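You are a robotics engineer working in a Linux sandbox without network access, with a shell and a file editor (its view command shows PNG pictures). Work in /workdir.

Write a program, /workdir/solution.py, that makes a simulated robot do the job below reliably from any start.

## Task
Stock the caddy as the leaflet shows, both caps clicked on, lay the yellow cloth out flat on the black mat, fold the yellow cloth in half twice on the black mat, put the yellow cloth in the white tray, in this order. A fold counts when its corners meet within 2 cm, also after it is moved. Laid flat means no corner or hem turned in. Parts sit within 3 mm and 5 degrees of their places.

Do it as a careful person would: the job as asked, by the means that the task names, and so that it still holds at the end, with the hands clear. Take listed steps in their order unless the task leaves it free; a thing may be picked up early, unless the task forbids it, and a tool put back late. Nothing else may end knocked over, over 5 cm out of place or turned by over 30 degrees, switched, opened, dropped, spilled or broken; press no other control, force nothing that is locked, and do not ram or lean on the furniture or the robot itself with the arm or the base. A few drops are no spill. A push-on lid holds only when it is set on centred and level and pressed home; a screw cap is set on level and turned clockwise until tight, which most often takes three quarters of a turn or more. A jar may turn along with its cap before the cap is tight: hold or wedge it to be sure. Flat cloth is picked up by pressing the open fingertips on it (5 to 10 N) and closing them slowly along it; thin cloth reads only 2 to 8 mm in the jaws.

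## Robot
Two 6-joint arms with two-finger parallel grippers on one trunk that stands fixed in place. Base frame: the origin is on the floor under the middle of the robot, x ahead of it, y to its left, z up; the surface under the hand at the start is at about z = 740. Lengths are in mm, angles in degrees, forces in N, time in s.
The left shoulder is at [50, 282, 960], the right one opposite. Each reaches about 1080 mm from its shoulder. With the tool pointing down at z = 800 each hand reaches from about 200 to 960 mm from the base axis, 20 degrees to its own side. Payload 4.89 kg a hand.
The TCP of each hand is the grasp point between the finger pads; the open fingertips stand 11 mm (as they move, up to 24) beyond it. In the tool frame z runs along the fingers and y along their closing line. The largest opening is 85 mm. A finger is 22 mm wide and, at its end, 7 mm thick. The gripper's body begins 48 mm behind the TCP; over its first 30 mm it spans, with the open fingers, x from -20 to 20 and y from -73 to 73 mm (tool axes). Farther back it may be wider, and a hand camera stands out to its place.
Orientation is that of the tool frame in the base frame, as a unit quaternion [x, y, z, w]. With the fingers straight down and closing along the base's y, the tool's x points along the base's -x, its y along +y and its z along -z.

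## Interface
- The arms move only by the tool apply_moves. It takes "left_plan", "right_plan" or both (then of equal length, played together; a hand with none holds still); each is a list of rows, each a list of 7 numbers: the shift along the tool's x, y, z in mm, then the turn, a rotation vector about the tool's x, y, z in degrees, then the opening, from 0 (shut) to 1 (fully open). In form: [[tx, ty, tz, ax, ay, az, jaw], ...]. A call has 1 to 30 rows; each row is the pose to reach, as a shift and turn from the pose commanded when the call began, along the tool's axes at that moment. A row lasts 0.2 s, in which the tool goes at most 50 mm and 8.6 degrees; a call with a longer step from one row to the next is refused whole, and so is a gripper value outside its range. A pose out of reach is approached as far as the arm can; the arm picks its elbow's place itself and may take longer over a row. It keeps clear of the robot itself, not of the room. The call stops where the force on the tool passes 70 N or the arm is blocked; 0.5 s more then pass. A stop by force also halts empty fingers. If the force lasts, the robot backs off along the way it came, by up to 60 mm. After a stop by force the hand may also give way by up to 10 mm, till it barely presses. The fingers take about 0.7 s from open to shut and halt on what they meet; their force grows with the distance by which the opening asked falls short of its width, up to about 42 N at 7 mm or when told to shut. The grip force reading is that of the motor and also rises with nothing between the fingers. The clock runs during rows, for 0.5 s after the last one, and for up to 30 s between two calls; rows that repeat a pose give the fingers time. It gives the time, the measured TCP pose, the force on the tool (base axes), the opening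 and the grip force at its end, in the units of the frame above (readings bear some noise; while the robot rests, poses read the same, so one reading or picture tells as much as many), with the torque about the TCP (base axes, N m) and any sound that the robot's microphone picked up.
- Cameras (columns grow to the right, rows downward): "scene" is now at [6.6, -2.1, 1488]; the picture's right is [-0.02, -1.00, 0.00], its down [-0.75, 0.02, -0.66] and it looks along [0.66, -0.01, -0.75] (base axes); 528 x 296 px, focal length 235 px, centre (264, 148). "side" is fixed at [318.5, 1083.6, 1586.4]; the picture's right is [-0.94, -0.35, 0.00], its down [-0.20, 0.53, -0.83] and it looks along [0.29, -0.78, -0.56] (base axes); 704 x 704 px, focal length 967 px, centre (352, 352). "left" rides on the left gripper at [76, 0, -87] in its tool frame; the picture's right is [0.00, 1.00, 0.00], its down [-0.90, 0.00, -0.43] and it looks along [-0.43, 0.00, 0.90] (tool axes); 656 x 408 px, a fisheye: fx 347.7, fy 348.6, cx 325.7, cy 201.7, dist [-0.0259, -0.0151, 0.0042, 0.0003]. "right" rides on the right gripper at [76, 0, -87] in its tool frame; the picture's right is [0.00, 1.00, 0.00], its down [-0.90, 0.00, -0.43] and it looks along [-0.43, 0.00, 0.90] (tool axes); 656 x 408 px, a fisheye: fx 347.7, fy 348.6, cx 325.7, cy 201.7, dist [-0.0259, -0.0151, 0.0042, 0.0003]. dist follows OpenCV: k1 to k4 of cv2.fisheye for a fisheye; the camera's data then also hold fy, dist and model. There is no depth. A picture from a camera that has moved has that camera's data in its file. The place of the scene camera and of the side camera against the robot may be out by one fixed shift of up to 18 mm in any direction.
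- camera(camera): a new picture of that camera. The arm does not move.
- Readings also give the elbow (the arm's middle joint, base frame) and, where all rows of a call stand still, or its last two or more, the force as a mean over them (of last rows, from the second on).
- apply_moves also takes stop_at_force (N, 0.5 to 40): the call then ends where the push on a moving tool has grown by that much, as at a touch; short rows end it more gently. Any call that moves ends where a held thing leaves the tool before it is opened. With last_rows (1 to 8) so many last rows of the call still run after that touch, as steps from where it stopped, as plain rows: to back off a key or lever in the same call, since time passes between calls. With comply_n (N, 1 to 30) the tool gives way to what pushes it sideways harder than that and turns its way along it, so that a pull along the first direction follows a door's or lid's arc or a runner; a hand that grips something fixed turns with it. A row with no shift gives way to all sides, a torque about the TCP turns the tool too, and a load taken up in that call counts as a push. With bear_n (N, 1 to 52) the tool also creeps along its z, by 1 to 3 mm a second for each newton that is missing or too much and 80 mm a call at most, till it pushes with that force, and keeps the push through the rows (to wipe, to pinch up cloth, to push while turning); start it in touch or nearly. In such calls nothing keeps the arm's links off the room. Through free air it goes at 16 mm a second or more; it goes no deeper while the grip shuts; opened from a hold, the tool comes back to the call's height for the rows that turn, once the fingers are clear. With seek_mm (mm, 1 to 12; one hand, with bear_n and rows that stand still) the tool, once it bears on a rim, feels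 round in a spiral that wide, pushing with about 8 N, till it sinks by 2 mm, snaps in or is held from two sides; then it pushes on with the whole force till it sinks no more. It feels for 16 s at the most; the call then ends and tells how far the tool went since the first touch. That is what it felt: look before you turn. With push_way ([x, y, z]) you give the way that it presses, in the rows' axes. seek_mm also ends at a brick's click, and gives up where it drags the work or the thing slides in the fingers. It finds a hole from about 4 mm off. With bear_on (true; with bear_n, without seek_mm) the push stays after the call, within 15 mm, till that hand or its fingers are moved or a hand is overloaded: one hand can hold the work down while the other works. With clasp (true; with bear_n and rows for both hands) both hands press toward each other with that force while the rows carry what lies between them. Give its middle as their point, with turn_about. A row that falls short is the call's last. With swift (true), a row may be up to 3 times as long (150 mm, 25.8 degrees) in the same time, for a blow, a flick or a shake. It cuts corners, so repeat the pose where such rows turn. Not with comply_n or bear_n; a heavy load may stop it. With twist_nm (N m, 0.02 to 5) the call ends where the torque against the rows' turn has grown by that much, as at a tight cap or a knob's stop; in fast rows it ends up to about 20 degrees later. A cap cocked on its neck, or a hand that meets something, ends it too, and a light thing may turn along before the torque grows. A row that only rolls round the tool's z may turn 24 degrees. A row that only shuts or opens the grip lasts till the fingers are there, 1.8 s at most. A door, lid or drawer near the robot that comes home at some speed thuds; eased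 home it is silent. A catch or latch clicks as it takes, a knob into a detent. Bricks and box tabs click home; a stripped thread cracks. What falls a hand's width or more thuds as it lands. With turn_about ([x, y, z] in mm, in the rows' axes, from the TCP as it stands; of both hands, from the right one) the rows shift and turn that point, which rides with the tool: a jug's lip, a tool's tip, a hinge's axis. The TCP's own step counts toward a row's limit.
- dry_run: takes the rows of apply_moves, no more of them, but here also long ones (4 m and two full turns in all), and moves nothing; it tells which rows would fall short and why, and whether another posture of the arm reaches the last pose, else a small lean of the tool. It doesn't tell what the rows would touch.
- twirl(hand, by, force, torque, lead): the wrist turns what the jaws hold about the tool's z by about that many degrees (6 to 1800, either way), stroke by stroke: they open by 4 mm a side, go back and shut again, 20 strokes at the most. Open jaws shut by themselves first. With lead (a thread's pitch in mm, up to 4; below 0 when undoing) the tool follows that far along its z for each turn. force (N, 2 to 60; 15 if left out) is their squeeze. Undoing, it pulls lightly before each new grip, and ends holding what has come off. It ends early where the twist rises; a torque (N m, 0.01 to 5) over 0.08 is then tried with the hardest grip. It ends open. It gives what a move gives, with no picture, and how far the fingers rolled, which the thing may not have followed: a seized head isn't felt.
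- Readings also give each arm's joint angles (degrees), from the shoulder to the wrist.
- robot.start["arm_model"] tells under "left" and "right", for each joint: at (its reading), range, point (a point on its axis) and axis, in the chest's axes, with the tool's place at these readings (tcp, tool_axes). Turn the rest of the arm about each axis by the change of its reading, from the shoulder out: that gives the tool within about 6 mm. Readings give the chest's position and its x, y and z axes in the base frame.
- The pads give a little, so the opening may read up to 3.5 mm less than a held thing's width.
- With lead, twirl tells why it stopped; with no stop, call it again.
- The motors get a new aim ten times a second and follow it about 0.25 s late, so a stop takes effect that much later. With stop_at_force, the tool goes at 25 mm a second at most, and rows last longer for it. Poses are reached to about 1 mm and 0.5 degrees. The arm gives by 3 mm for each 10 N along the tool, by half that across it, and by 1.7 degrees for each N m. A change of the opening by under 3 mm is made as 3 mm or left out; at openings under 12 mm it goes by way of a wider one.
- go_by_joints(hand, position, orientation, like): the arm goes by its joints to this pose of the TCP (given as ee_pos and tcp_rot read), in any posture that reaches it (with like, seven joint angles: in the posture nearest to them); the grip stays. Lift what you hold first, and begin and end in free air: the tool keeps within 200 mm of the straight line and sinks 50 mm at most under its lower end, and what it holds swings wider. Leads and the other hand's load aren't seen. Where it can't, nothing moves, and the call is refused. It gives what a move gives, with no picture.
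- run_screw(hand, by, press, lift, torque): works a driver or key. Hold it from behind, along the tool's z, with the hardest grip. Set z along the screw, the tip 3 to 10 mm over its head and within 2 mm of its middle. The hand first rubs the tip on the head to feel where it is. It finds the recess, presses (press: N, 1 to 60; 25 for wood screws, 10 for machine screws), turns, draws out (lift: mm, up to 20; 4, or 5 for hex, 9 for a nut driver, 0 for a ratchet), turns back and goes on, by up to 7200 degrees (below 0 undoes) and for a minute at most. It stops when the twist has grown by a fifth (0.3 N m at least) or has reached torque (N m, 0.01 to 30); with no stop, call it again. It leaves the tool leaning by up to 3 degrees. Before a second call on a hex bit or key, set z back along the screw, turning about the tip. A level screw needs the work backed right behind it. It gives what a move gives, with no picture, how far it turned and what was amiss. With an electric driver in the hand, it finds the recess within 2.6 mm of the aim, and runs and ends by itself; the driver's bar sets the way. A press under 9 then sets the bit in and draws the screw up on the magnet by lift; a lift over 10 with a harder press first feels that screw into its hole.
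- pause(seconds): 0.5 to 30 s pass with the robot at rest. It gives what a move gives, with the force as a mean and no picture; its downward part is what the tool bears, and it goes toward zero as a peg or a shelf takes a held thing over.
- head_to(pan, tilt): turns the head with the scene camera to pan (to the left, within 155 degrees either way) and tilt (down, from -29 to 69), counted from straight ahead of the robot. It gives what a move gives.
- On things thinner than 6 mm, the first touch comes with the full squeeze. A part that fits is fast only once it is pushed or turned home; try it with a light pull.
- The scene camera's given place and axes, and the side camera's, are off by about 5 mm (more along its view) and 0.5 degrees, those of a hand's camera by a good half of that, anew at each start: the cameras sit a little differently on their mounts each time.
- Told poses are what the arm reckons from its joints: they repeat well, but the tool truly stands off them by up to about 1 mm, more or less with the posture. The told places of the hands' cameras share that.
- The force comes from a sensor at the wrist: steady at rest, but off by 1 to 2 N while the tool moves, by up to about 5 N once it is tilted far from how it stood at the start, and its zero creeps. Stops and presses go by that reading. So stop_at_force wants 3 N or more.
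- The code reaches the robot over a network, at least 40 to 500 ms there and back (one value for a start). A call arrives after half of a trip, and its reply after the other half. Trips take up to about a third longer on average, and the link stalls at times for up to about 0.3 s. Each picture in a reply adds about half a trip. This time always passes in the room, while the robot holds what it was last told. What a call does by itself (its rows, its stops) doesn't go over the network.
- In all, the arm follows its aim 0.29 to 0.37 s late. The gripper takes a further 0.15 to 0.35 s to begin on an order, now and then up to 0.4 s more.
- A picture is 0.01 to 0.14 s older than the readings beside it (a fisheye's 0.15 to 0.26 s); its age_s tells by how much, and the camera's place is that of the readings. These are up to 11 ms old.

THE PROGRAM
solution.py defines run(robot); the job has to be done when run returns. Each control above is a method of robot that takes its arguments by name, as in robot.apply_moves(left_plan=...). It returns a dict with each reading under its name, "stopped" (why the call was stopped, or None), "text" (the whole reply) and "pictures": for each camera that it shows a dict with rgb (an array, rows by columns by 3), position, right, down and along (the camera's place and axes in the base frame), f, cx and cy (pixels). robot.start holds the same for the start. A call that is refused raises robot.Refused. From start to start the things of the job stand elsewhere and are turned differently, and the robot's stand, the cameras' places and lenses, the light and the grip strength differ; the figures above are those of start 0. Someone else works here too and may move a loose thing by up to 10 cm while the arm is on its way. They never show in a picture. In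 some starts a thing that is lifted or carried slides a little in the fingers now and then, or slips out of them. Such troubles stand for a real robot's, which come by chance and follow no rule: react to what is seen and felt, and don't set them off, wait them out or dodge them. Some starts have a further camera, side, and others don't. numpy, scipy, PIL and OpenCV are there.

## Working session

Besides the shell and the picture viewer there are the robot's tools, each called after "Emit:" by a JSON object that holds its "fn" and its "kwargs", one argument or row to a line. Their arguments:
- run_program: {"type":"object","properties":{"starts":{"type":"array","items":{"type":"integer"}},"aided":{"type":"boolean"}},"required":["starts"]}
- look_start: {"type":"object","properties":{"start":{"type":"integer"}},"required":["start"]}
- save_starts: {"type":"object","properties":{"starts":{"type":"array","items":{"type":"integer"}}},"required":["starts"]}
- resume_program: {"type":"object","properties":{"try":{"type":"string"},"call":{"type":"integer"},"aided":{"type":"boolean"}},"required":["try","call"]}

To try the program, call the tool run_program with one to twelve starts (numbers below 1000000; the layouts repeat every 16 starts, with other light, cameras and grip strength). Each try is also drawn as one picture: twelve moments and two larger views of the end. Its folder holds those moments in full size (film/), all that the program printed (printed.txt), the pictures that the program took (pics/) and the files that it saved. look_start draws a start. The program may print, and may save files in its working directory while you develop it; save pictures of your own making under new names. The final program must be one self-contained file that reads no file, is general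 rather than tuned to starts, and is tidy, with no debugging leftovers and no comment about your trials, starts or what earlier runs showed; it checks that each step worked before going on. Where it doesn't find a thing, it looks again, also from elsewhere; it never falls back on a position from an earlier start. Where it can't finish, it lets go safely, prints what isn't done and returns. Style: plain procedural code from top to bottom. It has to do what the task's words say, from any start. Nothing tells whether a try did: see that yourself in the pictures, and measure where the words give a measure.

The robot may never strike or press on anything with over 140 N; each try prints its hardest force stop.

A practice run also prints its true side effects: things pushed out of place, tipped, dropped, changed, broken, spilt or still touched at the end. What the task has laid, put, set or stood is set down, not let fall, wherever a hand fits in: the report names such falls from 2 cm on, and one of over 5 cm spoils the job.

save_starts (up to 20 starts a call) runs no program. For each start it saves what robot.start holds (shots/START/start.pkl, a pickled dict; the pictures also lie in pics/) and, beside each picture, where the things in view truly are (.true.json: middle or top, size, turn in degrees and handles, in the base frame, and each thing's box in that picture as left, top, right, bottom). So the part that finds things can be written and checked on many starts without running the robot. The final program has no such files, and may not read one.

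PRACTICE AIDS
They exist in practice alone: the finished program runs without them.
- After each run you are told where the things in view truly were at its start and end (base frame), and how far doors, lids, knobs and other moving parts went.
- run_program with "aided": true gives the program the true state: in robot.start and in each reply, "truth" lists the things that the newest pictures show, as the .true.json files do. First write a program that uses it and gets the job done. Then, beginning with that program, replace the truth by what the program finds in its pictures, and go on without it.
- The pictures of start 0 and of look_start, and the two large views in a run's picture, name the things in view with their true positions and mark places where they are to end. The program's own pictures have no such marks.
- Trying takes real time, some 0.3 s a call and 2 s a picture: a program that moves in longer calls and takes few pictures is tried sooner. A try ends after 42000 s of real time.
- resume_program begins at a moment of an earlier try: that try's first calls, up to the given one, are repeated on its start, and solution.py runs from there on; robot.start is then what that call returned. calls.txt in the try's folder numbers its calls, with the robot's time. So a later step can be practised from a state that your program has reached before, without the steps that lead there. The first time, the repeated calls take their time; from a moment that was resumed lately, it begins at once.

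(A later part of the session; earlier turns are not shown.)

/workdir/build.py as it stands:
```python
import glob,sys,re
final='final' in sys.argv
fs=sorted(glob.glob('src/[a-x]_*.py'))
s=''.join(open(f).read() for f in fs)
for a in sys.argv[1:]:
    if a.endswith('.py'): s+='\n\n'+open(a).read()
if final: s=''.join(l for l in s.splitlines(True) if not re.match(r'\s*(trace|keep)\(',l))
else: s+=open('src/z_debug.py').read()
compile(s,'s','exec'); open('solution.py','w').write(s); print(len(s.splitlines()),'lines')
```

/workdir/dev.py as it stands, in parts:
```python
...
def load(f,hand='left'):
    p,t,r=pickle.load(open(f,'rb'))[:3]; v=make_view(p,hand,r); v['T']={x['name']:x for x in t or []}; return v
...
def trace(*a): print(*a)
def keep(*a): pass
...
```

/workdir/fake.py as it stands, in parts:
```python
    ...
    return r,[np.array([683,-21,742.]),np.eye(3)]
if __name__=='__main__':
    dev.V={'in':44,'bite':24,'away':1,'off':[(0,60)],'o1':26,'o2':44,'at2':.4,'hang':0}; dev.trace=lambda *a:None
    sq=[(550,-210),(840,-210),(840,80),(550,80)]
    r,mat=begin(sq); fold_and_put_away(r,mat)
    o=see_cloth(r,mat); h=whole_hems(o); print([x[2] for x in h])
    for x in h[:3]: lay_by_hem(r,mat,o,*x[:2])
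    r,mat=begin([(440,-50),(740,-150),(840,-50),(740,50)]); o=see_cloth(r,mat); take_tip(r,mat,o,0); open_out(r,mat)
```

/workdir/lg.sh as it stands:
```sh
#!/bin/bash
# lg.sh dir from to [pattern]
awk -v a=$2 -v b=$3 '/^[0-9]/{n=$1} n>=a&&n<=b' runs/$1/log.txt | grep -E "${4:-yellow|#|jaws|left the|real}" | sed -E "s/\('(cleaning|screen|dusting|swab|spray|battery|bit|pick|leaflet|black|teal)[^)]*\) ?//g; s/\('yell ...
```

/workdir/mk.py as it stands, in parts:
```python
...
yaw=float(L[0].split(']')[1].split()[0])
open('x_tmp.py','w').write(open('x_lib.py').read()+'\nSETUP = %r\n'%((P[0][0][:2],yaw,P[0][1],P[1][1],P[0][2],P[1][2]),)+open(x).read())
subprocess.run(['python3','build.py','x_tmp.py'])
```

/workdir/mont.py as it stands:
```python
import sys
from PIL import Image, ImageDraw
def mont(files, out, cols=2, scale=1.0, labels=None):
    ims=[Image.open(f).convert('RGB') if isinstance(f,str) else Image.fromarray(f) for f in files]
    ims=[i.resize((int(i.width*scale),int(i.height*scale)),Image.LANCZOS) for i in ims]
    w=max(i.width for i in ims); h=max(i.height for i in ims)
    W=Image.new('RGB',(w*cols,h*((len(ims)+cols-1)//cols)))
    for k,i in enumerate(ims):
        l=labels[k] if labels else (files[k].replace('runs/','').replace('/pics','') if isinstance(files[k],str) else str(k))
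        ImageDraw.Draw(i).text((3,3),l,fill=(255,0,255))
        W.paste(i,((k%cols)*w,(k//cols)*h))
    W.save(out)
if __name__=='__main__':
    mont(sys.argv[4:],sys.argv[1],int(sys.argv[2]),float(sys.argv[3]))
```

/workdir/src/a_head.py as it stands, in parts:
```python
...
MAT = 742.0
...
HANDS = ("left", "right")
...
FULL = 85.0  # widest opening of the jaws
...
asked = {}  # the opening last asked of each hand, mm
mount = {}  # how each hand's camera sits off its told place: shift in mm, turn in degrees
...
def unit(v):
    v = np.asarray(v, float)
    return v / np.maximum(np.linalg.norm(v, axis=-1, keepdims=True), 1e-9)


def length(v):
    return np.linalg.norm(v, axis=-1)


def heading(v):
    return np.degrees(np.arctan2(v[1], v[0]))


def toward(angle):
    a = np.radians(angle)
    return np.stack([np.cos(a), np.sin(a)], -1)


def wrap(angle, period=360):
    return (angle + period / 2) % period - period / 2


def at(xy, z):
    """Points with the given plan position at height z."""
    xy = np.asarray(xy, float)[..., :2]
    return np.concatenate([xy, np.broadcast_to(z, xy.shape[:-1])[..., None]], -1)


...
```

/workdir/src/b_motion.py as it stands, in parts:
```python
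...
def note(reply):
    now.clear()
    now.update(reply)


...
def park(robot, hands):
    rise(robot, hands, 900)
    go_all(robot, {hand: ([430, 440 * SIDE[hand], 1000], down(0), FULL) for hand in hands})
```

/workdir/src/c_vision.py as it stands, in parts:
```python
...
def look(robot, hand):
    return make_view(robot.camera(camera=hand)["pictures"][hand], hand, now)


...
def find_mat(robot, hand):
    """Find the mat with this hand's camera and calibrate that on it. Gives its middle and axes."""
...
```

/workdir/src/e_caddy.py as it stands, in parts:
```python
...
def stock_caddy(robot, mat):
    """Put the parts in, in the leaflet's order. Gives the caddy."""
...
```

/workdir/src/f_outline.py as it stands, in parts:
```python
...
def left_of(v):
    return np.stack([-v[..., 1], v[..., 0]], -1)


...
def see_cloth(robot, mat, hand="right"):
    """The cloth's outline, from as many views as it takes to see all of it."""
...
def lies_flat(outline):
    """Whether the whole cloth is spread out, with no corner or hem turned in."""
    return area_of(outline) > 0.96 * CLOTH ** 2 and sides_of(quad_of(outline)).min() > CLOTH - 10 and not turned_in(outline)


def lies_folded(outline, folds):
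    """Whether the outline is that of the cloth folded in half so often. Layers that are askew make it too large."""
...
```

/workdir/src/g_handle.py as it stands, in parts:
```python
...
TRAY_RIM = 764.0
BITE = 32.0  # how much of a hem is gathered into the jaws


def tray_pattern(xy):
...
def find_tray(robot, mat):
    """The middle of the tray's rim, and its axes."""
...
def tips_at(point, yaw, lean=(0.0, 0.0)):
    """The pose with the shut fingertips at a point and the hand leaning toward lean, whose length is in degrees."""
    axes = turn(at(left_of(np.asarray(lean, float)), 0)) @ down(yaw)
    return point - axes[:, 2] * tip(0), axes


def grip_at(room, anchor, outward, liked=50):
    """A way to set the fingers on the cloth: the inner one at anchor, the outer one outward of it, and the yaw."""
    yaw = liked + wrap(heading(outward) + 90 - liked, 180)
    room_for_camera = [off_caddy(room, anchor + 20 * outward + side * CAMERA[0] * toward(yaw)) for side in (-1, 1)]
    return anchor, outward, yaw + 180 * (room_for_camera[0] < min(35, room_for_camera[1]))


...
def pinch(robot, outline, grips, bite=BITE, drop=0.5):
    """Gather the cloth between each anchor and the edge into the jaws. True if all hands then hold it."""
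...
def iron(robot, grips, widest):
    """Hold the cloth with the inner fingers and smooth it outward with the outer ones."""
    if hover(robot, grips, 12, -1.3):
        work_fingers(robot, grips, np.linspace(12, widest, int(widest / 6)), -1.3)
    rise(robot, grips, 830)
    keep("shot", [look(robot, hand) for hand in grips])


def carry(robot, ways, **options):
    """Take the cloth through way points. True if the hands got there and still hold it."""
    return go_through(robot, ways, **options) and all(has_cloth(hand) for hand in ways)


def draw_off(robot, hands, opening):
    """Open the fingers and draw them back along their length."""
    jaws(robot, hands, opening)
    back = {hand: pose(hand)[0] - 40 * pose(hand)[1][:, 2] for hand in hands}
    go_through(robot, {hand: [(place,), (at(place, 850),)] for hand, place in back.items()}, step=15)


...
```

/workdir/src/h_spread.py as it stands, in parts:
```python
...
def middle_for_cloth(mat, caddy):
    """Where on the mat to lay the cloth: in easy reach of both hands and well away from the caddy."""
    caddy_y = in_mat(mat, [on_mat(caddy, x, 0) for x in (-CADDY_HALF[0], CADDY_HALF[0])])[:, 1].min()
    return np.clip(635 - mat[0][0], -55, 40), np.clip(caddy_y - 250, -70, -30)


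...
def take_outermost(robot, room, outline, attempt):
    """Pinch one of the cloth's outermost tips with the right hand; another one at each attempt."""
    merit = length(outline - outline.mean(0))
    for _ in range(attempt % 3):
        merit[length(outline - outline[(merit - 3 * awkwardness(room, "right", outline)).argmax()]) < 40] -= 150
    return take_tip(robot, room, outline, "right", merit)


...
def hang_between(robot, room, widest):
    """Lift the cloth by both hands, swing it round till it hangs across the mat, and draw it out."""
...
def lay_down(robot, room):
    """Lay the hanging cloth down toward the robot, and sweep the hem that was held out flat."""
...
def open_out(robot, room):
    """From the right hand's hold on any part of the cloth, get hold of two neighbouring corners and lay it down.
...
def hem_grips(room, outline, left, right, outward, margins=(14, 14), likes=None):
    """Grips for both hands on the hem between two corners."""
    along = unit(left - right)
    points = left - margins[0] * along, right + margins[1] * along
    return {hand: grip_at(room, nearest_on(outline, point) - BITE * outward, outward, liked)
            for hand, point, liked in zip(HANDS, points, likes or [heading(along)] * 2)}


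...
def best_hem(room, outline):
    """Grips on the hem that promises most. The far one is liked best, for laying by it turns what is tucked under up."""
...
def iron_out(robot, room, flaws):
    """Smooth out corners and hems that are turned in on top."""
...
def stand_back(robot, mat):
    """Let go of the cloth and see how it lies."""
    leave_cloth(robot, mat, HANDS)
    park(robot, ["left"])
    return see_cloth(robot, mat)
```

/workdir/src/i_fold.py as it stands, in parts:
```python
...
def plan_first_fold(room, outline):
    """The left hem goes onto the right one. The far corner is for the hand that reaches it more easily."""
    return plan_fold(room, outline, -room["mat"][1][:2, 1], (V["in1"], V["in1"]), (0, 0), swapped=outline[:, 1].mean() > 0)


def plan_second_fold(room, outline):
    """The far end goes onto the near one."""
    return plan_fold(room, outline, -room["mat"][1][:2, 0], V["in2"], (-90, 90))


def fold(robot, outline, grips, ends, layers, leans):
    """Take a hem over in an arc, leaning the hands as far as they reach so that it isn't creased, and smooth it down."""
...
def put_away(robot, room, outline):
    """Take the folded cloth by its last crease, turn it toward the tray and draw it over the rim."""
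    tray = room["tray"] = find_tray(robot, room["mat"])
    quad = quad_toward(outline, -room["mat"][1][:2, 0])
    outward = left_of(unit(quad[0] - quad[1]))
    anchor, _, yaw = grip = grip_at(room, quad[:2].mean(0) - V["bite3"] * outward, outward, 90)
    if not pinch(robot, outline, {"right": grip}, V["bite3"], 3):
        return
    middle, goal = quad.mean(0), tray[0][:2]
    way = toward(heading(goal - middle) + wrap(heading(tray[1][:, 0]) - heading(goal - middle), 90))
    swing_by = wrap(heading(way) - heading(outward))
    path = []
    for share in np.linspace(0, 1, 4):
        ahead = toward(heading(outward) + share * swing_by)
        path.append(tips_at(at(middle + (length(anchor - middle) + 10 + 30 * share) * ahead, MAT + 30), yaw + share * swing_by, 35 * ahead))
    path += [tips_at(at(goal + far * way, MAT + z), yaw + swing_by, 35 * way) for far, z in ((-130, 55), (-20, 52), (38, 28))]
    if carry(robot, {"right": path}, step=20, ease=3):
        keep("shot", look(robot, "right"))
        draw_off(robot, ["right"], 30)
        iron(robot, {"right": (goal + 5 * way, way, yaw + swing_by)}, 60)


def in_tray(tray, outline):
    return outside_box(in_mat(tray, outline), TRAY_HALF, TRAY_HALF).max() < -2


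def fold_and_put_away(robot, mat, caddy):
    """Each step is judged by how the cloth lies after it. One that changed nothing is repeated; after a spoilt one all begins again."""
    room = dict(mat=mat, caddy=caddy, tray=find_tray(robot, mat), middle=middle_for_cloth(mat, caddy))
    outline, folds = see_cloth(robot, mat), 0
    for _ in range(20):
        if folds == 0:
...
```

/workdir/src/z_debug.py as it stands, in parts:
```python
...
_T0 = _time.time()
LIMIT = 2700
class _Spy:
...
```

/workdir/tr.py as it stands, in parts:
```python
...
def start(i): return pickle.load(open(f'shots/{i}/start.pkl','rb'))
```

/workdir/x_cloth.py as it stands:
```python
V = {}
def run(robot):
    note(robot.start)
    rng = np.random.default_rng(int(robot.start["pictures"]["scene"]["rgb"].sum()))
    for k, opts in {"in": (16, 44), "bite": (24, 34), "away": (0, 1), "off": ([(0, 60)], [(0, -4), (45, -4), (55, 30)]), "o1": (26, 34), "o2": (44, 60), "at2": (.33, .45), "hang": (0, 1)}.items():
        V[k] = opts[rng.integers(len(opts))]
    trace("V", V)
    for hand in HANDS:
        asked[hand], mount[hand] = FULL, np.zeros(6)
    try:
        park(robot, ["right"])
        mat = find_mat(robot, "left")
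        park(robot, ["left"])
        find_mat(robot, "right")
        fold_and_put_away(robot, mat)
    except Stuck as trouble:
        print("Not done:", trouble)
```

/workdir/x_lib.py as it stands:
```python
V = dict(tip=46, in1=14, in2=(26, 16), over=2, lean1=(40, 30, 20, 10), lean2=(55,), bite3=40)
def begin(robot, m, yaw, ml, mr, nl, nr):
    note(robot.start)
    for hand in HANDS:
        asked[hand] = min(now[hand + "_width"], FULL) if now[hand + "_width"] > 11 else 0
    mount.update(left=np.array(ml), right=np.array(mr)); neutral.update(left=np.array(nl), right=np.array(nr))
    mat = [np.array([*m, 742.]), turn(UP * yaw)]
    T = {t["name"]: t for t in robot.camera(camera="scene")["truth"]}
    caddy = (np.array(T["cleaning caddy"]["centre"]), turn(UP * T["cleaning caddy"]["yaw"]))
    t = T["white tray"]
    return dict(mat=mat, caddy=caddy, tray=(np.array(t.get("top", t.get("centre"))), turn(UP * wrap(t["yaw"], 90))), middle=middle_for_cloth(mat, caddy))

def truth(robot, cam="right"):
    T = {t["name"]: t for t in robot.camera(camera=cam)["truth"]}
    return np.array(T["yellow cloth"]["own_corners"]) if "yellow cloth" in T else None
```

```bash
cd /workdir && python3 -c "
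import pickle
for n in ('036','041','044','053'):
    r=pickle.load(open('runs/036_start138/%s_left.pkl'%n,'rb'))[2]
    print(n,[ (r[h+'_ee_pos'],r[h+'_force'],r[h+'_ft_torque']) for h in ('left','right')])
"; ./lg.sh 036_start138 33 40 '.' | grep -v '#' | cut -c1-140; cat runs/036_start138/printed.txt | tail -5; cat dev.py
```

```text
036 [([798.4, -39.9, 776.3], [-4.4, 6.6, 2.9], [-0.62, -0.38, -0.16]), ([804.6, -143.8, 775.4], [4.1, -6.8, -0.3], [0.53, 0.3, -0.24])]
041 [([778.7, -41.8, 775.3], [-3.2, 8.8, 0.9], [-0.8, -0.25, -0.18]), ([783.9, -145.4, 775.4], [3.3, -8.9, -0.6], [0.76, 0.25, -0.16])]
044 [([521.6, -63.8, 778.6], [1.0, 9.4, -0.8], [-0.78, 0.03, -0.68]), ([527.1, -166.0, 778.6], [-1.6, -8.4, 0.8], [0.55, 0.08, 0.79])]
053 [([538.4, -60.7, 826.8], [-0.4, 7.4, 0.2], [-0.56, -0.12, 0.0]), ([546.5, -165.2, 827.6], [-0.2, -7.9, 0.7], [0.66, 0.01, 0.02])]
33 CAM right stand_back/see_cloth
34 hover/go_through 17 t240 3s l [798,-41,813] F[-2,4,1] w42.3 g0 r [805,-144,812] F[2,-3,1] w42.0 g0  
35 hover/go_through 8 t242 3s l [798,-39,776] F[-4,7,3] w42.3 g0 r [804,-143,775] F[4,-7,0] w42.0 g0  
36 CAM left pinch/<genexpr> [[519,-183,748],[521,-179,747],[816,-158,743],[812,-150,757]],0,762.0)
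37 CAM right pinch/<genexpr>
38 pinch/work_fingers 9 t245 6s l [797,-39,765] F[-2,6,5] w42.3 g0 r [804,-143,765] F[4,-6,7] w42.8 g2  
39 pinch/work_fingers 11 t248 11s l [780,-41,767] F[-1,8,8] w3.6 g41 r [785,-145,767] F[6,-9,7] w7.7 g26  
40 pinch/go_through 3 t250 7s l [778,-41,775] F[-3,9,1] w3.6 g40 r [783,-145,775] F[3,-9,-1] w7.7 g27  
import glob,pickle,sys
src=''.join(open(f).read() for f in sorted(glob.glob('/workdir/src/[a-x]_*.py')))
exec(compile(src,'sol','exec'))
np.set_printoptions(precision=2,suppress=True,linewidth=200)
from mont import mont
if 'pose' not in globals():
    def pose(h,r): return np.array(r[h+'_ee_pos'],float),Rotation.from_quat(r[h+'_tcp_rot']).as_matrix()
for h in HANDS: mount[h]=np.zeros(6)
def load(f,hand='left'):
    p,t,r=pickle.load(open(f,'rb'))[:3]; v=make_view(p,hand,r); v['T']={x['name']:x for x in t or []}; return v
def draw(v,P,s=2,box=None,col=(255,0,0)):
    im=cv2.resize((v['rgb']*(.6+.4*v['clear'][...,None])).astype(np.uint8),None,fx=s,fy=s,interpolation=cv2.INTER_CUBIC)
    U=project(v,P)*s+(s-1)/2
    for u in U: cv2.circle(im,tuple(np.round(u).astype(int)),1,col,-1)
    if box:
        c=np.clip(np.round((U.min(0)+U.max(0))/2).astype(int),box,np.array(im.shape[1::-1])-box); im=im[c[1]-box[1]:c[1]+box[1],c[0]-box[0]:c[0]+box[0]]
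    return im
def trace(*a): print(*a)
def keep(*a): pass
def view(d,n):
    f=glob.glob('/workdir/runs/%s/%03d_*.pkl'%(d,n))[0]; hand=f[:-4].split('_')[-1]
    p,t,r,m,ne=pickle.load(open(f,'rb')); mount.update(m); neutral.update(ne); note(r)
    num=lambda g:int(g.split('/')[-1].split('_')[0])
    k=sorted(glob.glob('/workdir/runs/%s/[0-9]*_%s.pkl'%(d,hand)),key=num).index(f)
    ps=[g for g in sorted(glob.glob('/workdir/runs/%s/pics/*_%s.png'%(d,hand)),key=num) if num(g)>0]
    k+=len(ps)-len(glob.glob('/workdir/runs/%s/[0-9]*_%s.pkl'%(d,hand)))
    p['rgb']=cv2.imread(ps[k])[...,::-1].copy()
    v=make_view(p,hand,r); v['T']={x['name']:x for x in t or []}; return v
```

View /workdir/runs/036_start138/film/07_268s.png

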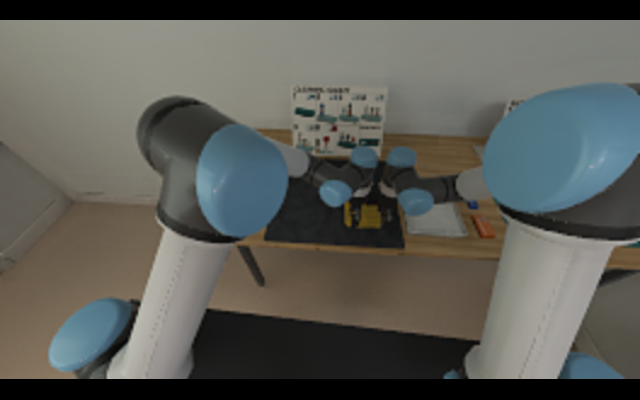

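```bash
cd /workdir && python3 - <<'E'
import re
p='src/h_spread.py'; s=open(p).read()
s=s.replace('''    along = unit(left - right)
    points =''','''    along = unit(left - right)
    margins = np.subtract(margins, max(0, SIDE_BY_SIDE + sum(margins) - length(left - right)) / 2)
    points =''')
open(p,'w').write(s)
p='src/g_handle.py'; s=open(p).read()
s=s.replace('''BITE = 32.0  # how much of a hem is gathered into the jaws
''','''BITE = 32.0  # how much of a hem is gathered into the jaws
SIDE_BY_SIDE = 114.0  # how near the hands may come to each other, back to back
''')
open(p,'w').write(s)
p='src/i_fold.py'; s=open(p).read()
a=s.index('    middle, goal = quad.mean(0), tray[0][:2]'); b=s.index('def in_tray')
s=s[:a]+'''    middle, goal = quad.mean(0), tray[0][:2]
    ahead = heading(goal - middle) if V["put"] == "drag" else heading(outward)
    way = toward(ahead + wrap(heading(tray[1][:, 0]) - ahead, 90))
    swing_by = wrap(heading(way) - heading(outward))
    path = []
    if V["put"] == "drag":
        for share in np.linspace(0, 1, 4):
            ahead = toward(heading(outward) + share * swing_by)
            path.append(tips_at(at(middle + (length(anchor - middle) + 10 + 30 * share) * ahead, MAT + 30), yaw + share * swing_by, 35 * ahead))
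        stations = ((-130, 55), (-20, 52), (38, 28))
    else:
        path = [tips_at(at(middle + far * outward, MAT + z), yaw, 30 * outward) for far, z in ((30, 70), (0, 155))]
        stations = ((-50, 155), (-45, 115), (0, 65), (38, 28))
    path += [tips_at(at(goal + far * way, MAT + z), yaw + swing_by, 35 * way) for far, z in stations]
    if carry(robot, {"right": path}, step=20, ease=3):
        keep("shot", look(robot, "right"))
        draw_off(robot, ["right"], 30)
        iron(robot, {"right": (goal + 5 * way, way, yaw + swing_by)}, 60)
        corner = -unit(way + left_of(way))
        iron(robot, {"right": grip_at(room, goal + 15 * corner, corner, yaw + swing_by)}, 84)


'''+s[b:]
open(p,'w').write(s)
open('src/x_main.py','w').write('''

def run(robot):
    note(robot.start)
    for hand in HANDS:
        asked[hand], mount[hand] = FULL, np.zeros(6)
    try:
        park(robot, ["right"])
        mat = find_mat(robot, "left")
        caddy = stock_caddy(robot, mat)
        park(robot, ["left"])
        find_mat(robot, "right")
        fold_and_put_away(robot, mat, caddy)
        park(robot, HANDS)
        print("Done.")
    except (Stuck, robot.Refused) as trouble:
        print("Not done:", trouble)
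''')
open('x_cloth.py','w').write('''V = dict(tip=46, in1=14, in2=(23, 12), over=2, lean1=(40, 30, 20, 10), lean2=(55,), bite3=40, put="hang")
_run0 = run
def run(robot):
    rng = np.random.default_rng(int(robot.start["pictures"]["scene"]["rgb"].sum()))
    for k, opts in {"put": ("drag", "hang")}.items():
        V[k] = opts[rng.integers(len(opts))]
        trace("V", k, V[k])
    _run0(robot)
''')
s=open('x_lib.py').read().replace('in2=(26, 16)','in2=(23, 12)').replace('bite3=40)','bite3=40, put="hang")'); open('x_lib.py','w').write(s)
s=open('fake.py').read(); s=s[:s.index("if __name__")]+'''if __name__=='__main__':
    exec(open('x_lib.py').readline(),dev.__dict__); dev.trace=lambda *a:None
    sq=[(550,-210),(840,-210),(840,80),(550,80)]
    r,mat=begin(sq); caddy=(np.array([700,330,790.]),np.eye(3))
    room=dict(mat=mat,caddy=caddy,tray=find_tray(r,mat),middle=middle_for_cloth(mat,caddy))
    o=see_cloth(r,mat); print(lies_flat(o)); g=best_hem(room,o); print(pinch(r,o,g),hang_between(r,room,0)); lay_down(r,room); stand_back(r,mat)
    iron_out(r,room,[(20,np.array([550,80.]),unit([-1,1])),(20,np.array([840,-210.]),unit([1,-1]))]); stand_back(r,mat)
    fold(r,o,*plan_first_fold(room,o),1,(40,30,20,10))
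    r.poly=[(550,-210),(840,-210),(840,-62),(550,-62)]; o=stand_back(r,mat); print(lies_folded(o,1)); fold(r,o,*plan_second_fold(room,o),2,(55,))
    r.poly=[(550,-210),(700,-210),(700,-62),(550,-62)]; o=stand_back(r,mat); print(lies_folded(o,2))
    for dev.V['put'] in ('drag','hang'): put_away(r,room,o); stand_back(r,mat)
    r,mat=begin([(440,-50),(740,-150),(840,-50),(740,50)]); o=see_cloth(r,mat); print(take_outermost(r,room,o,1)); open_out(r,room); print(r.n)
'''
open('fake.py','w').write(s)
E
time python3 fake.py
```

```text
True
True TrueTraceback (most recent call last):
  File "/workdir/fake.py", line 37, in <module>
    fold(r,o,*plan_first_fold(room,o),1,(40,30,20,10))
    ~~~~^^^^^^^^^^^^^^^^^^^^^^^^^^^^^^^^^^^^^^^^^^^^^^
TypeError: Value after * must be an iterable, not NoneType

real	0m2.499s
user	0m2.265s
sys	0m0.408s
```

```bash
cd /workdir && sed -i 's/(550,/(490,/g; s/(840,/(780,/g; s/(700,-/(640,-/g; s/\[550,80/[490,80/; s/\[840,-210/[780,-210/' fake.py && time python3 fake.py && sed -i 's/^LIMIT = 2700/LIMIT = 3300/' src/z_debug.py && python3 build.py x_cloth.py
```

```text
True
True True
True
True
True
31
1628 lines
real	0m6.157s
user	0m5.623s
sys	0m0.852s
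```

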